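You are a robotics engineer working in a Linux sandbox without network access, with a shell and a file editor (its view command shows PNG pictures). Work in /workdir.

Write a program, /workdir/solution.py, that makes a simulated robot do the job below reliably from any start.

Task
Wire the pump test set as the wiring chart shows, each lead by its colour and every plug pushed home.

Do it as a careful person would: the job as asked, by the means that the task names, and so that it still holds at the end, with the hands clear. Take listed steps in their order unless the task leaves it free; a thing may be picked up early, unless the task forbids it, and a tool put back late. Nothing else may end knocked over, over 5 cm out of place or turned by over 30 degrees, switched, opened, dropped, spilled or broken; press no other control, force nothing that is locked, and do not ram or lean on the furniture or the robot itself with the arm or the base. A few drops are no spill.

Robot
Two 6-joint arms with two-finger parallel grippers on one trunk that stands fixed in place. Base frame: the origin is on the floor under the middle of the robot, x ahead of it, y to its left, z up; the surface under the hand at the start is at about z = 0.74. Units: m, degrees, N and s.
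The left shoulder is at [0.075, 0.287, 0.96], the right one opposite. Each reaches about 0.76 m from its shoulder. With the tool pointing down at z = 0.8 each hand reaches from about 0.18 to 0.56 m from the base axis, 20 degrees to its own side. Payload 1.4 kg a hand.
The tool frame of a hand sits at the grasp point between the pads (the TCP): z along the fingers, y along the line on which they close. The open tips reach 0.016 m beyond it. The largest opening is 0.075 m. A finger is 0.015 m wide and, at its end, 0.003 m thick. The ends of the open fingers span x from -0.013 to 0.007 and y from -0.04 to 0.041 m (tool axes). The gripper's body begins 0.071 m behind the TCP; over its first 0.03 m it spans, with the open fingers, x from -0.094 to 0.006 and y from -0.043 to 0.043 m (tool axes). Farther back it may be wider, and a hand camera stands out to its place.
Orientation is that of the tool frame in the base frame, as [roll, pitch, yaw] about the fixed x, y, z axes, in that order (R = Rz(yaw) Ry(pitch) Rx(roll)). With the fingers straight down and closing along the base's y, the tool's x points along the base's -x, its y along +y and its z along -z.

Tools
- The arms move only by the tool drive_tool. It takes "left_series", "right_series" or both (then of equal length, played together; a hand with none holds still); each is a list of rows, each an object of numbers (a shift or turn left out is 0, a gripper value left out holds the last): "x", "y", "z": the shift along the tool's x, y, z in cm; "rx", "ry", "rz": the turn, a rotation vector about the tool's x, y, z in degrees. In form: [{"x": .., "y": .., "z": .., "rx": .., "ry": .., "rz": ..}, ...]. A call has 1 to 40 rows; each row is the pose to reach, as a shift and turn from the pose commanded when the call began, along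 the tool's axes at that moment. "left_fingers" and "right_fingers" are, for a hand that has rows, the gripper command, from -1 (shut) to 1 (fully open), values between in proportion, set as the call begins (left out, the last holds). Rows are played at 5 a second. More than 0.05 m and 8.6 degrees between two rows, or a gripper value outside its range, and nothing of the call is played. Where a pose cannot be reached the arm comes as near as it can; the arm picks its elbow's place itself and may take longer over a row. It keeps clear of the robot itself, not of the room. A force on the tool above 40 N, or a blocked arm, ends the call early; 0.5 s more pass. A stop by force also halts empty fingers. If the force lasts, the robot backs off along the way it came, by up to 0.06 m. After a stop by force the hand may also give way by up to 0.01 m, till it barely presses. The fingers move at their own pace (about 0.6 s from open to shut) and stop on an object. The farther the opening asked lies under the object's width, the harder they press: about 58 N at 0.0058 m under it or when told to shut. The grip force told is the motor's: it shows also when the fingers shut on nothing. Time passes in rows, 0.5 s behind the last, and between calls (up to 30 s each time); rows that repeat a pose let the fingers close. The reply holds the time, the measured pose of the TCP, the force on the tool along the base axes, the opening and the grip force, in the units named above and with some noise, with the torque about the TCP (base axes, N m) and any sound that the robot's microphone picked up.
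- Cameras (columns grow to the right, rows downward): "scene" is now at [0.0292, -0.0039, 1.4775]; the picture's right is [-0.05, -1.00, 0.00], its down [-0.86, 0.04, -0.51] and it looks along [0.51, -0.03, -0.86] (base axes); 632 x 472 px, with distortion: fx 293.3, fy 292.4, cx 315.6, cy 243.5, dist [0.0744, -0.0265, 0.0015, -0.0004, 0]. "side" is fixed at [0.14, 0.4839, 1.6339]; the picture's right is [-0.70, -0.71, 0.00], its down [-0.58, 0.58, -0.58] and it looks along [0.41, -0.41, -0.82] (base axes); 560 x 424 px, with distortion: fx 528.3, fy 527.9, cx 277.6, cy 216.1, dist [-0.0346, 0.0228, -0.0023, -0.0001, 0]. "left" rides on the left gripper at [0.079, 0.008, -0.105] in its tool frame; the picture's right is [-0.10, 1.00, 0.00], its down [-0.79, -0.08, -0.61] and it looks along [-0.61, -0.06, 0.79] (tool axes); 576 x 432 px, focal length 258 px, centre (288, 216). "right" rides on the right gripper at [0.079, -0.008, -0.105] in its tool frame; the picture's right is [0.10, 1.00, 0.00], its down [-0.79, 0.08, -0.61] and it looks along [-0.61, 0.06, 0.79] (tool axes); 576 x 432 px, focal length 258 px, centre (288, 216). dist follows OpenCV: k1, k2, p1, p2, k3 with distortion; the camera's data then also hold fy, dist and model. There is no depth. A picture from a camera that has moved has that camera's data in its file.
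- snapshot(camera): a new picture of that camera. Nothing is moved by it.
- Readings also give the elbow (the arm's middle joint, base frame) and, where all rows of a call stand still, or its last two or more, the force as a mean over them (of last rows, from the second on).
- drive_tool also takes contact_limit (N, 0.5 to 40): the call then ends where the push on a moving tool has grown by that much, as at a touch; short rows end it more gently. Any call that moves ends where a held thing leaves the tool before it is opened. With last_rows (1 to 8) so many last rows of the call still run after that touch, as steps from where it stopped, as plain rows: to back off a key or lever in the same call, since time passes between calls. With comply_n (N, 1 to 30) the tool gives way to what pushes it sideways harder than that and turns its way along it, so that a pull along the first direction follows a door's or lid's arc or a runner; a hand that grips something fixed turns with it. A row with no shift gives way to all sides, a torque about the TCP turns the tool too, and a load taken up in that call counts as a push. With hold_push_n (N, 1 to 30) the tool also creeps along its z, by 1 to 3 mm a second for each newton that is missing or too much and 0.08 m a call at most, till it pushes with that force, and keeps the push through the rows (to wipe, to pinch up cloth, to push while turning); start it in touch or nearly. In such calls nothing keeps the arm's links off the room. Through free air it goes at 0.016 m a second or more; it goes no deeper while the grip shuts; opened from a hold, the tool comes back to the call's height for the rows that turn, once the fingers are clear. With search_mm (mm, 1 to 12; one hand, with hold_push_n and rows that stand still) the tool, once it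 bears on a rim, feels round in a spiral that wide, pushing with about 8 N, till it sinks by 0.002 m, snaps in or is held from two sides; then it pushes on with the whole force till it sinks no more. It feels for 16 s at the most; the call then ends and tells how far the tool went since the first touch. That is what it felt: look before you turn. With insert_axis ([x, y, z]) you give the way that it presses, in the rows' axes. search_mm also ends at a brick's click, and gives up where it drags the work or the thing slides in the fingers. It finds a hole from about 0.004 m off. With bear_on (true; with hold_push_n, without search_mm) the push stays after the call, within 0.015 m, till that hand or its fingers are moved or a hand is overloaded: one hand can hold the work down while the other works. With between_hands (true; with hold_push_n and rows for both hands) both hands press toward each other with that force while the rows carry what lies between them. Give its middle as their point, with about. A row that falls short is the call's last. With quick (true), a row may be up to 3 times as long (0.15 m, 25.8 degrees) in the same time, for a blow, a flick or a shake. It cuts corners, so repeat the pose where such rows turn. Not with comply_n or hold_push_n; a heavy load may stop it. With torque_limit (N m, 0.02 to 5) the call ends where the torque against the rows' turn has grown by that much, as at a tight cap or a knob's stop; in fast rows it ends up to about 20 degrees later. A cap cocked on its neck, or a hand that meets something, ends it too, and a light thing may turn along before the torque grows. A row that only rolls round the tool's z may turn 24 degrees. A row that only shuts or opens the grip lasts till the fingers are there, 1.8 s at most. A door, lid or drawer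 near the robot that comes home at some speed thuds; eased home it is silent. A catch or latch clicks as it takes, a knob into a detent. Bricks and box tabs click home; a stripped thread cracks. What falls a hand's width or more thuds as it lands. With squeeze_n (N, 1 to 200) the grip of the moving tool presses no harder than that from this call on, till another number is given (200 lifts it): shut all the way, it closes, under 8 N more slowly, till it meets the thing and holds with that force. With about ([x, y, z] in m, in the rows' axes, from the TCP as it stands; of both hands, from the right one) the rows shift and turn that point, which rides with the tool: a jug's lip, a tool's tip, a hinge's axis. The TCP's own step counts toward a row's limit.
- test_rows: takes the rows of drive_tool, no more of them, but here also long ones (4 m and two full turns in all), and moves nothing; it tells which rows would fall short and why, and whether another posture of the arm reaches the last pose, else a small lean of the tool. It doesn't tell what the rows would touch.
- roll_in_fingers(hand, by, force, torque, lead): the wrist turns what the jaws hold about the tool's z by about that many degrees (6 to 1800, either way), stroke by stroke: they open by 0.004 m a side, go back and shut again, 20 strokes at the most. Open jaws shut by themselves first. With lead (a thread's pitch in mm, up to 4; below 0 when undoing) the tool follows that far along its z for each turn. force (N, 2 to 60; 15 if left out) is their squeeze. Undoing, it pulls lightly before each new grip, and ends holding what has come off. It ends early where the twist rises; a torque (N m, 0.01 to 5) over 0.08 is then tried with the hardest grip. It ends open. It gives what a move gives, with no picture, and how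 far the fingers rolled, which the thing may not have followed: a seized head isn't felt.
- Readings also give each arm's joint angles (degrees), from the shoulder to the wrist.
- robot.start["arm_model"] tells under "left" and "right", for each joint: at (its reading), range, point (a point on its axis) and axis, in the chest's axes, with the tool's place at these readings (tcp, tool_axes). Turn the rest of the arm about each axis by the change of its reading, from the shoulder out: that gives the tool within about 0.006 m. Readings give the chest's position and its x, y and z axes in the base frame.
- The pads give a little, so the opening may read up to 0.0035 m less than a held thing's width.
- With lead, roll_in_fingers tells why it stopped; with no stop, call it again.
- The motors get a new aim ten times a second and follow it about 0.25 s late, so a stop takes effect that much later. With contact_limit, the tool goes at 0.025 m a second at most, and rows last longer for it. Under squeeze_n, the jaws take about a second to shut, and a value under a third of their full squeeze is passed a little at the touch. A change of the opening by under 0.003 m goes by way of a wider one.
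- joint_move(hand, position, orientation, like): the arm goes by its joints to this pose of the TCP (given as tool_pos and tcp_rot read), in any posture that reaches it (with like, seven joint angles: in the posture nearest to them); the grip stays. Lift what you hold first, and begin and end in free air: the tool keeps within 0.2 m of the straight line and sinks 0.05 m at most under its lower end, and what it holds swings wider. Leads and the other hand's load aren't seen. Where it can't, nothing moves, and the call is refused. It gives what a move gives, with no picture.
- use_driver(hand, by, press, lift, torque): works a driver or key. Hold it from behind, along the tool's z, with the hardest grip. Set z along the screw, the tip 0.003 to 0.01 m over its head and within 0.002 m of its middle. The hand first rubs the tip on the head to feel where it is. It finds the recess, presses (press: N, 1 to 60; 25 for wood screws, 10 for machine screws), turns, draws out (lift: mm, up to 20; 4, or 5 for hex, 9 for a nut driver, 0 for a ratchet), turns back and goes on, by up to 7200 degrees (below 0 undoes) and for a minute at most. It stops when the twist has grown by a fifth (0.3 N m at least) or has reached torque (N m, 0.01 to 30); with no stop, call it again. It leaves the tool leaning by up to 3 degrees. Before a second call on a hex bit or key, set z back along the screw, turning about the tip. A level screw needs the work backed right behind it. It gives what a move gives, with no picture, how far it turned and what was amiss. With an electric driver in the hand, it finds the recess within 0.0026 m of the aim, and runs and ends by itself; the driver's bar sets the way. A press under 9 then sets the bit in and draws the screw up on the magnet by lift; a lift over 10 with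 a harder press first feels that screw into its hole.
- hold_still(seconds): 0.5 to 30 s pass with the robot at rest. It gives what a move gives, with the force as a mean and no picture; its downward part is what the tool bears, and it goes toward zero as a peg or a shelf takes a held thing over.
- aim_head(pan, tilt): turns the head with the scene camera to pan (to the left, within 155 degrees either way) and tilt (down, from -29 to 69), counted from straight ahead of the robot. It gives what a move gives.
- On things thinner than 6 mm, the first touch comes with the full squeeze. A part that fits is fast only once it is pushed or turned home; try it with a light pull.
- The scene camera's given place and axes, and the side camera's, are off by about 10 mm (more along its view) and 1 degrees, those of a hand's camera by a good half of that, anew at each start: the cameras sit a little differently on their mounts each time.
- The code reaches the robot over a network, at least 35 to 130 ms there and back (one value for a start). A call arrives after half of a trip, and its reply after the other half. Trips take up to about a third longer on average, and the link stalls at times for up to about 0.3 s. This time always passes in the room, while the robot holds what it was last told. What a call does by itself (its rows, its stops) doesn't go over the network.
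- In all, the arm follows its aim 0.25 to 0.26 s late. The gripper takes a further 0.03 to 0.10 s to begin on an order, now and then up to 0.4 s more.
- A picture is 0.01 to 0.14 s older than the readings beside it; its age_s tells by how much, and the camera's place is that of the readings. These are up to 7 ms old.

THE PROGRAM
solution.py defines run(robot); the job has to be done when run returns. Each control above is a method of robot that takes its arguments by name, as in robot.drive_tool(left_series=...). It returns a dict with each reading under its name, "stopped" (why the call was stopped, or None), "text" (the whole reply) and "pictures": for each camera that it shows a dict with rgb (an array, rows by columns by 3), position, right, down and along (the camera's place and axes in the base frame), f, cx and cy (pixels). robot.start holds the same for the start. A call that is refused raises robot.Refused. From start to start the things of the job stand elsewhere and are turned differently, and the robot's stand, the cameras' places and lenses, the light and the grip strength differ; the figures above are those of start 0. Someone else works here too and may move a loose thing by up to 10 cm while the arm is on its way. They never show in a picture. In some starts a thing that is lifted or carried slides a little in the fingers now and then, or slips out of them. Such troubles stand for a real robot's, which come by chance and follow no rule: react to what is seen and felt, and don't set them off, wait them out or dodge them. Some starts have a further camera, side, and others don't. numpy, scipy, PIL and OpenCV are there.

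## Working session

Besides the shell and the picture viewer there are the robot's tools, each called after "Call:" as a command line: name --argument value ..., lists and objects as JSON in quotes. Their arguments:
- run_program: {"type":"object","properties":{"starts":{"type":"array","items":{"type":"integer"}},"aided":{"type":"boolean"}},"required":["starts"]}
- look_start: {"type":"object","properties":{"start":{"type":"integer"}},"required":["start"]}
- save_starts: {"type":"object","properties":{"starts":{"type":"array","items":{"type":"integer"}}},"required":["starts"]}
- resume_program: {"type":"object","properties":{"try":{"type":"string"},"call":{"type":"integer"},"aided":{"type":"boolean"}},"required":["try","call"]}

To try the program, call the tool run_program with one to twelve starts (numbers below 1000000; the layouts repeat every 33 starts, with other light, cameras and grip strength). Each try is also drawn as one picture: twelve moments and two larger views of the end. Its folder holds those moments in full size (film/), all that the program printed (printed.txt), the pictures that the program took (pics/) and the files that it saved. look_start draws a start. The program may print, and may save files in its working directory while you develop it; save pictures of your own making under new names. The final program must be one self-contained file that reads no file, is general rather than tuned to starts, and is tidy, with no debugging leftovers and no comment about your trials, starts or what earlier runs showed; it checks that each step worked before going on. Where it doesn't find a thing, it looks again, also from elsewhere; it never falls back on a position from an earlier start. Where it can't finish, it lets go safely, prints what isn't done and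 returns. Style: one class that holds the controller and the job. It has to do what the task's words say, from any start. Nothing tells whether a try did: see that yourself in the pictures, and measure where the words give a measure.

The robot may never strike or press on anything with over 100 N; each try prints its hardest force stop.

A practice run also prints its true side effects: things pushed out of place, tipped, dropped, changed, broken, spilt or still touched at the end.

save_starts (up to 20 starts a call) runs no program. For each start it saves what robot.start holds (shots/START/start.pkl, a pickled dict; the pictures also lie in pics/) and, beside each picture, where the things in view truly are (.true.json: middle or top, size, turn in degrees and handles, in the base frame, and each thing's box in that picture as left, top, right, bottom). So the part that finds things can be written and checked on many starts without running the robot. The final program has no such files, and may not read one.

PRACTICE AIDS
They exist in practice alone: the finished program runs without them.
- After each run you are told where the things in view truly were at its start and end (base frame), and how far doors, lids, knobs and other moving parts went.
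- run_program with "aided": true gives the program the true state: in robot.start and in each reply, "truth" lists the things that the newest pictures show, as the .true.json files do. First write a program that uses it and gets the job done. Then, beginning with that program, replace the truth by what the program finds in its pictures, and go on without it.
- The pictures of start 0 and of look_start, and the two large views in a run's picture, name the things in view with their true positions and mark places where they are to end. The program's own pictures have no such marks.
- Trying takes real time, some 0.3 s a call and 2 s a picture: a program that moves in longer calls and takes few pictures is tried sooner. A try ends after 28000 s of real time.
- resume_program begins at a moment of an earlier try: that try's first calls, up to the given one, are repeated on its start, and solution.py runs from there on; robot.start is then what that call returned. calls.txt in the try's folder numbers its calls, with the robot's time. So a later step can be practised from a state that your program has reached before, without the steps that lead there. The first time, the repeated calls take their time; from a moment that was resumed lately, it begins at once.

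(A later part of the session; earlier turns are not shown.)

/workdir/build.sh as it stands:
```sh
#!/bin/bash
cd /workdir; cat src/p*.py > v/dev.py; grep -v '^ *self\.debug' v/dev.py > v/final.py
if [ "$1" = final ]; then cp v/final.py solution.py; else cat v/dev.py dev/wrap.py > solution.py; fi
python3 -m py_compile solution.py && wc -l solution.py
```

```bash
cd /workdir; for d in runs/044_*; do echo $d; grep -h "Setback\|>>" $d/printed.txt $d/log.txt | cut -c1-150; done; cat src/p5_job.py
```

```text
runs/044_start356
717 t899   >> All five leads are plugged in as the chart shows.
runs/044_start400
736 t950   >> All five leads are plugged in as the chart shows.
runs/044_start401
740 t988   >> All five leads are plugged in as the chart shows.
runs/044_start402
144 t202   >> Setback: the brown plug is not as planned
150 t206   >> Setback: the blue plug is not as planned
231 t316   >> Setback: the blue plug is not as planned
349 t484   >> Setback: the right hand was held back.
458 t617   >> Setback: the fingers did not come down beside the red plug.
487 t638   >> Setback: the fingers did not come down beside the red plug.
865 t1070   >> Setback: the yellow plug is not as planned
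952 t1170   >> All five leads are plugged in as the chart shows.
runs/044_start403
808 t1042   >> All five leads are plugged in as the chart shows.
runs/044_start404
634 t820   >> All five leads are plugged in as the chart shows.
runs/044_start405
575 t773   >> Setback: the left hand met something (stopped in row 2 (left hand): the held thing left the tool; the commanded pose is now the measured
740 t989   >> All five leads are plugged in as the chart shows.
runs/044_start406
781 t1023   >> All five leads are plugged in as the chart shows.
runs/044_start407
227 t331   >> Setback: the fingers did not close on the brown plug alone.
618 t829   >> All five leads are plugged in as the chart shows.
runs/044_start408
703 t938   >> All five leads are plugged in as the chart shows.
runs/044_start409
577 t735   >> All five leads are plugged in as the chart shows.
runs/044_start410
634 t820   >> All five leads are plugged in as the chart shows.

    # ------------------------------------------------------------------ surveying

    def socket_pose(self, socket):
        return self.box_pose(socket.box) @ frame((0, socket.y, 0))

    def open_sockets(self, colour):
        return [socket for socket in self.sockets if socket.colour == colour and not socket.done]

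    def find_boxes(self):
        """Calibrate both cameras, find the three boxes, and learn which socket is which."""
        spots = (("left", 0.26, "ARRAY"), ("left", 0.03, "CONTROLLER"),
                 ("right", -0.29, "MOTOR"), ("right", -0.06, "CONTROLLER"))
        for again, (x, shift) in enumerate(((0.38, 0), (0.35, 0.06), (0.35, -0.06), (0.38, 0.12),
                                            (0.38, -0.12))):
            for hand, y, expected in spots:
                self.attempt(self.travel, hand, hand_frame((x, y + shift, 0.88), tilt=48))
                view, arm = self.look(hand), self.arms[hand]
                if arm.mount is arm.told_mount and not self.calibrate(view):
                    continue
                self.place(view)
                for name in PANELS if again else [expected]:
                    if name not in self.boxes:
                        self.find_panel(view, name)
                for box in self.boxes.values():
                    self.learn_panel(view, box)
            if len(self.boxes) == len(PANELS) and all(
                    arm.mount is not arm.told_mount for arm in self.arms.values()):
                break
        else:
            raise Setback("the boxes were not all found")
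        for colour, ends in CHART.items():
            for name, label in ends:
                box = self.boxes[name]
                self.sockets.append(Record(colour=colour, box=box, label=label, done=False, out=0,
                                           y=PANELS[name][1][box.labels.index(label)]))

    def face(self):
        """The x of the controller's panel, and the y that parts the two groups of leads."""
        pose = self.box_pose(self.boxes["CONTROLLER"])
        inner = {side: [side * self.socket_pose(socket)[1, 3] for socket in self.sockets
                        if socket.box.name == "CONTROLLER" and self.side(socket.colour) == side]
                 for side in (1, -1)}
        return pose[0, 3], (min(inner[1]) - min(inner[-1])) / 2

    def side(self, colour):
        """1 for a lead that leaves the controller to the left, -1 for one to the right."""
        ys = {name == "CONTROLLER": self.box_pose(self.boxes[name])[1, 3] for name, _ in CHART[colour]}
        return 1 if ys[False] > ys[True] else -1

    def loose(self, colour):
        """The known loose plugs of a lead, from the middle of the bench outward."""
        return sorted((plug for plug in self.plugs if plug.colour == colour),
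                      key=lambda plug: self.side(colour) * plug.pose[1, 3])

    def look_from(self, hand, pose):
        """A view with open fingers from a tool pose, or from as near to it as the hand gets."""
        self.set_gap(hand, FULL_GAP)
        self.attempt(self.travel, hand, self.within_reach(hand, pose))
        return self.look(hand)

    def look_down(self, hand, x, y, yaw=0):
        """Look at the bench from above, and note where it is bare."""
        view = self.look_from(hand, hand_frame((x, y, 0.9), yaw))
        for box in self.boxes.values() if not any(socket.done for socket in self.sockets) else ():
            self.learn_panel(view, box)
        for pose, low, high in self.blocks():
            self.blank(view, carry(pose, corners(np.subtract(low, 0.003), np.add(high, 0.003))))
        pixels, shown = self.bench_pixels(view)
        foreign = ramp(norm(self.off_wood(view), axis=2), 0.12, 0.2)
        self.clutter[shown] = sample(foreign, pixels)[shown]
        return view

    def survey(self, colours, hints=(), yaw=0, thorough=False):
        """Find the loose plugs of these colours: near the hints first, then all over the bench."""
        (face, divide), side = self.face(), self.side(colours[0])
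        rounds = ((0.06, 0.07), (0.18, 0.07), (0.18, 0.45)), ((0.07, 0.48), (0.06, 0.27), (0.18, 0.27))
        low, high = (face - 0.18, divide - LEAD), (face - 0.06, divide + LEAD)
        spots = [(side, *np.clip((x + 0.03, y), low, high)) for x, y in hints]
        spots += [(half, face - back, divide + half * out)
                  for places in rounds for half in (side, -side) for back, out in places]
        for half, x, y in spots:
            wanted = [colour for colour in colours if len(self.open_sockets(colour)) > sum(
                plug.clear > CERTAIN for plug in self.loose(colour))]
            if not wanted and not thorough:
                return
            hand = HANDS[half < 0] if HANDS[half < 0] in self.hands else self.hands[0]
            if SIDE[hand] * (y - divide) > -0.1 or len(self.hands) == 2:
                view = self.look_down(hand, x, y, yaw)
                for colour in wanted:
                    self.note_plugs(colour, self.find_plugs(view, colour))

    def forget(self, *colours):
        self.plugs = [plug for plug in self.plugs if plug.colour not in colours]

    def note_plugs(self, colour, found):
        """Keep the clearest sightings of a colour, one for each of its loose plugs."""
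        def near(plug, others, distance):
            return sum(other.colour == colour and norm(middle(other.pose) - middle(plug.pose)) < distance
                       for other in others)

        kept, divide = [], self.face()[1]
        for plug in found:
            plug.clear -= 0.15 * max(0, near(plug, self.ghosts, 0.025) - 1)
            plug.clear -= 0.5 * ramp(abs(middle(plug.pose)[1] - divide) - LEAD, 0.08, 0.16)
            plug.clear -= sum(norm(middle(plug.pose) - self.socket_pose(socket)[:3, 3]) > LEAD
                              for socket in self.sockets if socket.colour == colour and socket.done)
        for plug in sorted(found + self.loose(colour), key=lambda plug: -plug.clear):
            if plug.clear > LIKELY and not near(plug, kept, 0.06 if plug.clear > CERTAIN else 0.25):
                kept.append(plug)
        self.forget(colour)
        self.plugs += kept[:len(self.open_sockets(colour))]

    # ------------------------------------------------------------------ planning

    def grasp_pose(self, turn=0, roll=0, tilt=TILT):
        """The tool's pose in a lying plug's frame, with the fingertips on the bench."""
        reach = OVERHANG - 0.009 if tilt == TILT else BODY / 2
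        pose = frame((-reach, 0, 0), turn, roll) @ hand_frame((-0.009 * tilt / TILT, 0, 0), tilt=tilt)
        drop = self.fingertip_level(pose, 2 * PLUG_RADIUS) + PLUG_RADIUS
        return frame(carry(frame(yaw=turn), (0, drop * np.tan(np.radians(roll)), -drop))) @ pose

    def insertion_roll(self, hand, socket):
        """The best roll about the pin for pushing a plug home with this hand: (cost, roll)."""
        options, grasp = [], self.grasp_pose()
        for roll in np.array([0, -10, -20, -30, 10]) * SIDE[hand]:
            home = self.socket_pose(socket) @ frame(roll=roll)
            angles, margin = self.inverse(hand, home @ grasp)
            pressed = self.pressing(hand, angles, inv(grasp)[:3, 3], 30 * home[:3, 0])
            margin = min(margin, self.margin(hand, pressed) + 3,
                         self.inverse(hand, raised(home @ grasp, 0.03, 0.05), angles)[1])
            options.append((abs(roll) / 5 + max(0, 12 - margin) + 100 * (margin < 3), roll))
        return min(options)

    def awkwardness(self, hand, pose):
        """What it costs to come down to a tool pose, by the room and the joints' margin."""
        poses, points = [raised(pose, height) for height in (0, 0.02, 0.04, 0.06)], self.hand_points(PICK_GAP)
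        room = min(self.clearances(poses, points).min(), carry(pose, points)[:, 0].min() - STAND)
        margin = min(self.inverse(hand, pose)[1] for pose in poses[::3]) if room > 0.003 else 0
        if margin <= 2:
            return np.inf
        across = 150 * max(0, -SIDE[hand] * pose[1, 3] - 0.12)
        on_cable = 30 * (self.clearances(poses, points, STIFF_CABLE).min() < 0.003)
        return max(0, 18 - 1500 * room) + max(0, 10 - margin) + across + on_cable

    def choose_grasp(self, job):
        """The cheapest hand and grasp for a job; with some, the plug can only be laid elsewhere."""
        options, best = [], None
        lying = frame((*job.plug.pose[:2, 3], TABLE + PLUG_RADIUS), heading(job.plug.pose))
        for hand in self.hands:
            if job.socket:
                onward, roll = self.insertion_roll(hand, job.socket)
            else:
                onward, roll = 60 * (SIDE[hand] != self.side(job.plug.colour)), 0
            for tilt, lean, turn in product((TILT, 10), (0, -8, 8, -15, 15, -22, 22), (0, -15, 15, 180)):
                direct = bool(job.socket) and tilt == TILT and turn != 180 and abs(lean) < 10 and onward < 100
                kinds = (job.name, hand, direct), (job.name, hand, tilt, turn)
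                cost = abs(lean) / 4 + (lean / 10) ** 2 + min(abs(turn), 30) / 4
                cost += 4 * ((tilt == TILT) == (turn == 180)) + sum(self.trouble[kind] for kind in kinds)
                options.append(Record(hand=hand, direct=direct, turn=turn, tilt=tilt, lean=lean, roll=roll,
                                      kinds=kinds, cost=cost + (25 if job.socket and not direct else onward)))
        for option in sorted(options, key=lambda option: option.cost):
            if best and best.cost <= option.cost:
                break
            option.pose = self.grasp_pose(option.turn, option.lean, option.tilt)
            option.cost += self.awkwardness(option.hand, lying @ option.pose)
            if option.cost < (best.cost if best else np.inf):
                best = option
        return best

    def resting_place(self, grasp, wish):
        """A bare place near a wished one where a plug can be laid down and taken up again."""
        (face, divide), options = self.face(), []
        patch = np.mgrid[-0.07:0.03:0.003, -0.024:0.025:0.003, 0:1].reshape(3, -1).T
        facing = heading(wish) if abs(heading(wish)) < 100 else np.sign(heading(wish)) * 90
        for back, shift, ease in product(np.arange(0.07, 0.215, 0.01), np.arange(-0.15, 0.151, 0.015),
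                                         (1, 1.25, 0.75, 0.5, 0)):
            pose = frame((face - back, wish[1, 3] + shift, TABLE + PLUG_RADIUS), facing * ease)
            cells = (carry(pose, patch) - BENCH[0, 0])[None, :, 1::-1] / CELL
            cost = ((face - back - wish[0, 3]) / 0.03) ** 2 + 200 * abs(shift) + 15 * abs(1 - ease)
            cost += 500 * max(0, face - 0.215 - carry(pose, (-0.045, 0, 0))[0])
            cost += 1000 * max(0, abs(pose[1, 3] - divide) - LEAD)
            options.append((cost + 100 * sample(self.clutter, cells).mean(), pose))
        held, best = self.grasp_pose(180 * (grasp.turn == 180), 0, grasp.tilt), (np.inf, None)
        for cost, pose in sorted(options, key=lambda option: option[0]):
            if cost >= best[0]:
                break
            cost += self.awkwardness(grasp.hand, pose @ held) + min(
                self.awkwardness(hand, pose @ self.grasp_pose()) for hand in HANDS)
            if cost < best[0]:
                best = cost, pose
        if best[1] is None:
            raise Setback("there is no place to lay the plug down")
        return best[1], best[1] @ held

    def jobs(self, colour):
        """What could be done next with a lead; the lowest rank is the most pressing.

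        A finished lead loops over the bench, and a plug lifted from under the loop would hook it.
        So each lead is first drawn out to its own side. Then the leads are plugged in one by one,
        those near the boxes first, and the controller's end before the other, unless the other
        lies so far out that it would be dragged through the things there.
        """
        (face, divide), side, plugs = self.face(), self.side(colour), self.loose(colour)
        sockets = sorted(self.open_sockets(colour), key=lambda socket: socket.box.name != "CONTROLLER")
        if not plugs:
            return
        if len(sockets) == 1:
            yield Record(rank=-30, plug=plugs[0], socket=sockets[0], name=(colour, "last"))
            return
        ends = [0, 1] if len(plugs) == 2 else [int(side * plugs[0].pose[1, 0] > 0)]
        x, draws = plugs[0].pose[0, 3], self.draws.count(colour)
        rank = -20 if draws > 1 and self.draws[-1] == colour else 100 * (face - x)
        first = side * (plugs[-1].pose[1, 3] - divide) > LEAD + 0.08
        for end, plug in zip(ends, plugs):
            yield Record(rank=rank + 25 * (end != first), plug=plug, socket=sockets[end], name=(colour, end))
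        lacking = min(end * (LEAD - 0.02) - side * (plug.pose[1, 3] - divide)
                      for end, plug in zip(ends, plugs))
        if ends[-1] and lacking > 0.025 and draws < 4:
            place = (x + plugs[-1].pose[0, 3]) / 2, divide + side * (LEAD - 0.005), 0
            yield Record(rank=-9 - 30 * (face - x), plug=plugs[-1], socket=None, name=(colour, "draw"),
                         wish=frame(place, side * 90))

    def next_job(self, jobs):
        """The most pressing of these jobs that can be done, with its grasp, or None."""
< truncated lines 260-350 >
...pose in the tool frame, or None if it has moved."""
        if not self.approach(plug, grasp):
            return None
        hand = grasp.hand
        self.straddle(plug, grasp)
        self.set_gap(hand, 0)
        if self.gap(hand) > GRIP_GAPS[1]:
            # A cable is caught beside the plug: grip again just above it.
            self.set_gap(hand, PICK_GAP)
            self.settle(hand, raised(self.pose(hand), 0.0055), 0.001)
            self.set_gap(hand, 0)
        self.forget(plug.colour)
        if not GRIP_GAPS[0] < self.gap(hand) < GRIP_GAPS[1]:
            self.set_gap(hand, PICK_GAP)
            raise Setback(f"the fingers did not close on the {plug.colour} plug alone")
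        lying = inv(self.pose(hand)) @ plug.pose
        self.move(hand, raised(self.pose(hand), 0.06))
        pitch = np.degrees(np.arctan2(lying[2, 0], -lying[0, 0]))
        return frame(lying[:3, 3] * [1, 0, 1]) @ inv(hand_frame((0, 0, 0), tilt=pitch))

    def lay_down(self, grasp, wish):
        """Bring a held plug down on a bare place near a wished one; gives where that is."""
        place, pose = self.resting_place(grasp, wish)
        self.travel(grasp.hand, raised(pose, 0.055))
        self.move(grasp.hand, raised(pose, 0.02), pace=0.5)
        self.land(grasp.hand, TABLE + 0.005)
        return place

    def clear_hand(self, hand):
        """Set down what is held, open the fingers and rise clear of the leads."""
        if self.holding(hand) and self.fingertip_level(self.pose(hand), 0) > TABLE + 0.015:
            self.attempt(self.land, hand, TABLE + 0.005)
        self.set_gap(hand, max(self.gap(hand), PICK_GAP))
        pose = self.pose(hand)
        if pose[2, 3] < TABLE + 0.07:
            self.move(hand, raised(pose, TABLE + 0.085 - pose[2, 3]))

    # ------------------------------------------------------------------ plugging in

    def see_panel(self, view, box, panel=None):
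        """A panel behind the plugs in it: searched for, or followed from a pose that is known."""
        for socket in self.sockets:
            if socket.done and socket.box is box:
                pose = self.box_pose(box) if panel is None else panel
                self.blank(view, carry(pose @ frame((0, socket.y, 0)), corners(*PLUG_BLOCK)))
        if panel is None:
            return self.learn_panel(view, box)
        seen, _, share = self.fit_panel(view, box, panel, doubt(3, 1), reaches=(6, 4, 3, 2, 1.5, 1.5))
        self.debug7 = view, Record(pose=seen, clear=share)
        return seen if share > 0.5 else panel

    def wiggle(self, hand, tip, panel, force, lean):
        """Push or pull a plug along its pin, leaning to all sides in turn so that it does not jam.

        A pushed plug buckles up or down in the fingers, so the first lean is against that.
        """
        step = 0.004 * np.sign(force)
        lean *= 1 if carry(inv(panel) @ self.pose(hand), tip)[2] < -0.0005 else -1
        stages = [(step, force, *sideways) for sideways in ((0, lean), (5, 0), (0, -lean), (-5, 0))]
        self.push(hand, tip, panel, stages + [(step / 2, 0, 0, 0)])
        self.debug6 = force, carry(inv(panel) @ self.pose(hand), tip)[0], carry(inv(panel) @ self.pose(hand), tip)[2:]

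    def press_home(self, hand, tip, panel, heard):
        """Push a pin that has found its hole on, harder and harder; tells if it snapped home."""
        for force, lean, least in SHOVES:
            if "snap" not in self.sounds[heard:] and carry(inv(panel) @ self.pose(hand), tip)[0] > least:
                self.wiggle(hand, tip, panel, force, lean)
        if "snap" in self.sounds[heard:]:
            self.wiggle(hand, tip, panel, 20, 5)
        return "snap" in self.sounds[heard:]

    def leave_socket(self, hand):
        self.set_gap(hand, PICK_GAP)
        self.move(hand, raised(self.pose(hand), 0.02, 0.008), raised(self.pose(hand), 0.05, 0.03))

    def insert(self, hand, socket, grip, roll):
        """Bring a held plug to its socket and push it in until it snaps home."""
        def aim(standoff, side=0.0, up=0.0):
            return panel @ frame((-PIN - standoff, socket.y + side, up), roll=roll) @ inv(grip)

        def tip():
            return carry(grip, (PIN, 0, 0))

        def depth():
            return carry(inv(panel) @ self.pose(hand), tip())[0]

        def watch(known):
            if not self.holding(hand):
                raise Setback(f"the {socket.colour} plug slipped out of the fingers")
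            view = self.look(hand)
            seen = self.follow_grip(view, socket.colour, grip, plane)
            self.blank(view, carry(view.tool @ seen, corners(*PLUG_BLOCK)))
            return self.see_panel(view, socket.box, known), seen

        grasp, heard = self.grasp_pose(), len(self.sounds)
        # The plane's slope weighs the height at which the plug was gripped against how far ahead.
        ahead, _, height = carry(grasp @ grip, GRIP_POINT)
        plane = inv(grasp) @ frame((ahead, 0, np.clip(height, -0.006, 0.001) - 0.001), tilt=25)
        for standoff, side, up in ((0.035, 0, 0.08), (0.06, 0.03, 0.09), (0.06, -0.03, 0.06)):
            panel = self.box_pose(socket.box)
            self.travel(hand, aim(standoff, side, up), tip()[None])
            panel, grip = watch(None)
            if panel is not None:
                break
        else:
            raise Setback(f"the {socket.box.name} panel was not recognised")
        self.move(hand, aim(0.02, up=0.02))
        for side, up in np.array(FEELING) / 1000:
            self.settle(hand, aim(0.01), 0.003, tip())
            panel, grip = watch(panel)
            self.debug6 = 'grip', (grasp @ grip)[0, 3], (grasp @ plane)[[0, 2], 3]
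            if not -0.009 < (grasp @ grip)[0, 3] < 0.011:
                break
            self.settle(hand, aim(0.006, side, up), 0.0012, tip())
            self.debug6 = 'before', depth(), carry(inv(panel) @ self.pose(hand), tip())[1:] - [socket.y, 0]
            self.push(hand, tip(), panel, [(advance, force, 0, 0) for advance, force in PROBE], 0.6)
            self.debug6 = 'felt', depth(), carry(inv(panel) @ self.pose(hand), tip())[1:] - [socket.y, 0]
            if self.press_home(hand, tip(), panel, heard):
                socket.done, socket.out = True, 0
                return self.leave_socket(hand)
            if depth() < 0.007:
                # The pin stands on the panel, which tells where along the line of sight it is.
                plane = plane @ frame((0, 0, 0.5 * np.clip(depth() - 0.0005, -0.01, 0.005)))
            else:
                self.wiggle(hand, tip(), panel, -8, 7)
            if depth() > 0.007:
                # The pin is wedged in its hole; a new grip takes the strain off it.
                socket.done = True
                self.leave_socket(hand)
                self.inspect(socket.box)
                return socket.done and self.reseat(socket)
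            back = max(depth(), 0) + 0.012
            self.push(hand, tip(), panel, ((-back / 2, -8, 0, 0), (-back, 0, 0, 0)))
        self.move(hand, aim(0.035, up=0.03))
        raise Setback(f"the {socket.colour} plug did not go into its socket")

    def inspect(self, box):
        """See from above how far each plug stands out of a box; a socket without one is open again."""
        x, y, _ = self.box_pose(box)[:3, 3]
        checks = [Record(socket=socket, seen=False, outs=[])
                  for socket in self.sockets if socket.box is box and socket.done]
        for back, shift in ((0.075, 0), (0.06, 0.05), (0.09, -0.05)):
            doubtful = [check for check in checks if not check.outs or np.mean(check.outs) > 0.0015]
            if not doubtful:
                break
            view = self.look_from(HANDS[int(y < self.face()[1])],
                                  hand_frame((x - back, y + shift, 0.9), tilt=10))
            panel = self.spot_panel(view, box)
            for check in doubtful:
                home = (panel[0] if panel else self.box_pose(box)) @ frame((0, check.socket.y, 0))
                cov = doubt((8, 1, 0.5) if panel else 8, (20, 2, 2))
                found = self.match_plug(view, self.cues(view, check.socket.colour), home, cov,
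                                        [np.eye(4)], [0], 0.016)
                self.debug4 = view, found
                self.debug8 = check.socket.colour, bool(panel), ((inv(home) @ found.pose)[:3, 3] * 1000).round(1)
                deep, aside, _ = (inv(home) @ found.pose)[:3, 3]
                if panel and max(deep, abs(aside)) > 0.005:
                    continue
                if found.clear > FAINT + 0.2 and self.colour_of(view, found.pose) == check.socket.colour:
                    check.seen = True
                    check.outs += [-deep] if panel else []
        for check in checks:
            check.socket.done, check.socket.out = check.seen, np.mean(check.outs or 0)

    def reseat(self, socket):
        """Grip a plug that stands partly out of its socket, and push it home."""
        _, roll, hand = min((*self.insertion_roll(hand, socket), hand) for hand in HANDS)
        grasp = self.grasp_pose()
        held = frame((-socket.out, socket.y, 0), roll=roll) @ grasp
        self.set_gap(hand, PICK_GAP)
        self.travel(hand, raised(self.box_pose(socket.box) @ held, 0.07, 0.04))
        panel = self.see_panel(self.look(hand), socket.box)
        if panel is None:
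            raise Setback(f"the {socket.box.name} panel was not recognised")
        self.settle(hand, raised(panel @ held, 0.022, 0.008), 0.002)
        panel = self.see_panel(self.look(hand), socket.box, panel)
        self.settle(hand, panel @ held, 0.0015)
        self.set_gap(hand, 0)
        if GRIP_GAPS[0] < self.gap(hand) < GRIP_GAPS[1]:
            self.press_home(hand, carry(inv(grasp), (PIN, 0, 0)), panel, len(self.sounds))
        self.leave_socket(hand)

    # ------------------------------------------------------------------ the job

    def attempt(self, step, *arguments):
        """Carry out a step and give its result, or say why it failed and give False."""
        try:
            return step(*arguments)
        except (Setback, np.linalg.LinAlgError) as setback:
            print(f"Setback: {setback}.")
            return False

    def wished_place(self, job):
        """Where to lay a job's plug down; one that keeps springing back is turned anew each time."""
        if not job.socket:
            return job.wish
        share = 1 if job.grasp.direct else (1, 0.5, -1, 0)[self.trouble[job.name, "laid"] % 4]
        self.trouble[job.name, "laid"] += self.holding(job.grasp.hand) and not job.grasp.direct
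        return frame(job.plug.pose[:3, 3], share * heading(job.plug.pose))

    def carry_out(self, job):
        """Take a plug to its socket or to a better place, and find what is then loose of its lead."""
        plug, grasp, colour, hand = job.plug, job.grasp, job.plug.colour, job.grasp.hand
        others = [other.pose[:2, 3] for other in self.loose(colour) if other is not plug]
        grip = self.attempt(self.pick, plug, grasp)
        self.trouble[job.name] += 3 if grip is None else 9
        if grip is False:
            self.trouble.update(dict(zip(grasp.kinds, (7, 5))))
        elif grip is not None and grasp.direct:
            self.attempt(self.insert, hand, job.socket, grip, grasp.roll)
        done, laid = bool(job.socket) and job.socket.done, False
        for wish in (self.wished_place(job), plug.pose):
            if laid is False and self.holding(hand) and not done:
                laid = self.attempt(self.lay_down, grasp, wish)
        if laid is not False and not job.socket:
            if colour in self.draws and len(self.hands) == 2 and SIDE[hand] == self.side(colour):
                self.pull_apart(hand)
            self.draws.append(colour)
        self.attempt(self.clear_hand, hand)
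        place = self.socket_pose(job.socket) if done else plug.pose if laid is False else laid
        reach = 0.36 if done else 0.46
        hints = [(x, np.clip(y, place[1, 3] - reach, place[1, 3] + reach)) for x, y in others]
        self.survey([colour], ([] if done else [middle(place)[:2]]) + hints)

    def pull_apart(self, hand):
        """While a hand holds a lead that was dragged before, draw those of the other side off it."""
        colours = [colour for colour in CHART
                   if self.side(colour) != SIDE[hand] and len(self.open_sockets(colour)) == 2]
        if colours:
            self.hands = (HANDS[hand == "left"],)
            self.forget(*colours)
            self.survey(colours)
            self.draw_out(colours)
            self.hands = HANDS

    def draw_out(self, colours):
        """Draw these leads out to their own sides; tells if any was handled."""
        for count in range(2 * len(colours) + 1):
            job = self.next_job([job for colour in colours for job in self.jobs(colour) if not job.socket])
            if not job:
                break
            self.carry_out(job)
        return count > 0

    def plug_in(self):
        """Do one job after another; where none is left but a socket is open, search anew."""
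        searches = [-20, 20, 0]
        for _ in range(30):
            missing = [colour for colour in CHART if self.open_sockets(colour)]
            job = self.next_job([job for colour in missing for job in self.jobs(colour)])
            if job:
                self.carry_out(job)
            elif missing and searches:
                self.forget(*missing)
                self.survey(missing, yaw=searches.pop())
            else:
                break

    def wire(self):
        self.find_boxes()
        self.survey(list(CHART), thorough=True)
        for _ in range(3):
            if self.draw_out(list(CHART)):
                self.forget(*CHART)
                self.survey(list(CHART))
        for allowed in (0.0017, 0.0023, 0.003, None):
            self.plug_in()
            for box in self.boxes.values():
                self.inspect(box)
            faults = [socket for socket in self.sockets if not socket.done or socket.out > (allowed or 0.003)]
            if not faults or not allowed:
                return not faults
            for socket in faults:
                if socket.done:
                    self.attempt(self.reseat, socket)

    def work(self):
        finished, self.hands = self.attempt(self.wire), HANDS
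        for step, hand in product((self.clear_hand, self.park), HANDS):
            self.attempt(step, hand)
        if finished:
            print("All five leads are plugged in as the chart shows.")
        elif not self.sockets:
            print("Not done: no lead is plugged in.")
        for socket in self.sockets:
            if not finished and (not socket.done or socket.out > 0.003):
                label = socket.label.replace("*", "+").replace("_", "-")
                print(f"Not done: the {socket.colour} plug is not home in {socket.box.name} {label}.")


def run(robot):
    Wiring(robot).work()
```

```bash
cd /workdir; cp -r src old/src_044; ./build.sh final; awk 'length>110' solution.py; grep -n -i "debug\|truth\|open(\|pickle\|import os\|start [0-9]" solution.py; md5sum solution.py; ls runs | sed 's/.*start//' | sort -n | tail -1
```

```text
1549 solution.py
4192eac53c5b2f89e9415607508a07e4  solution.py
410
```

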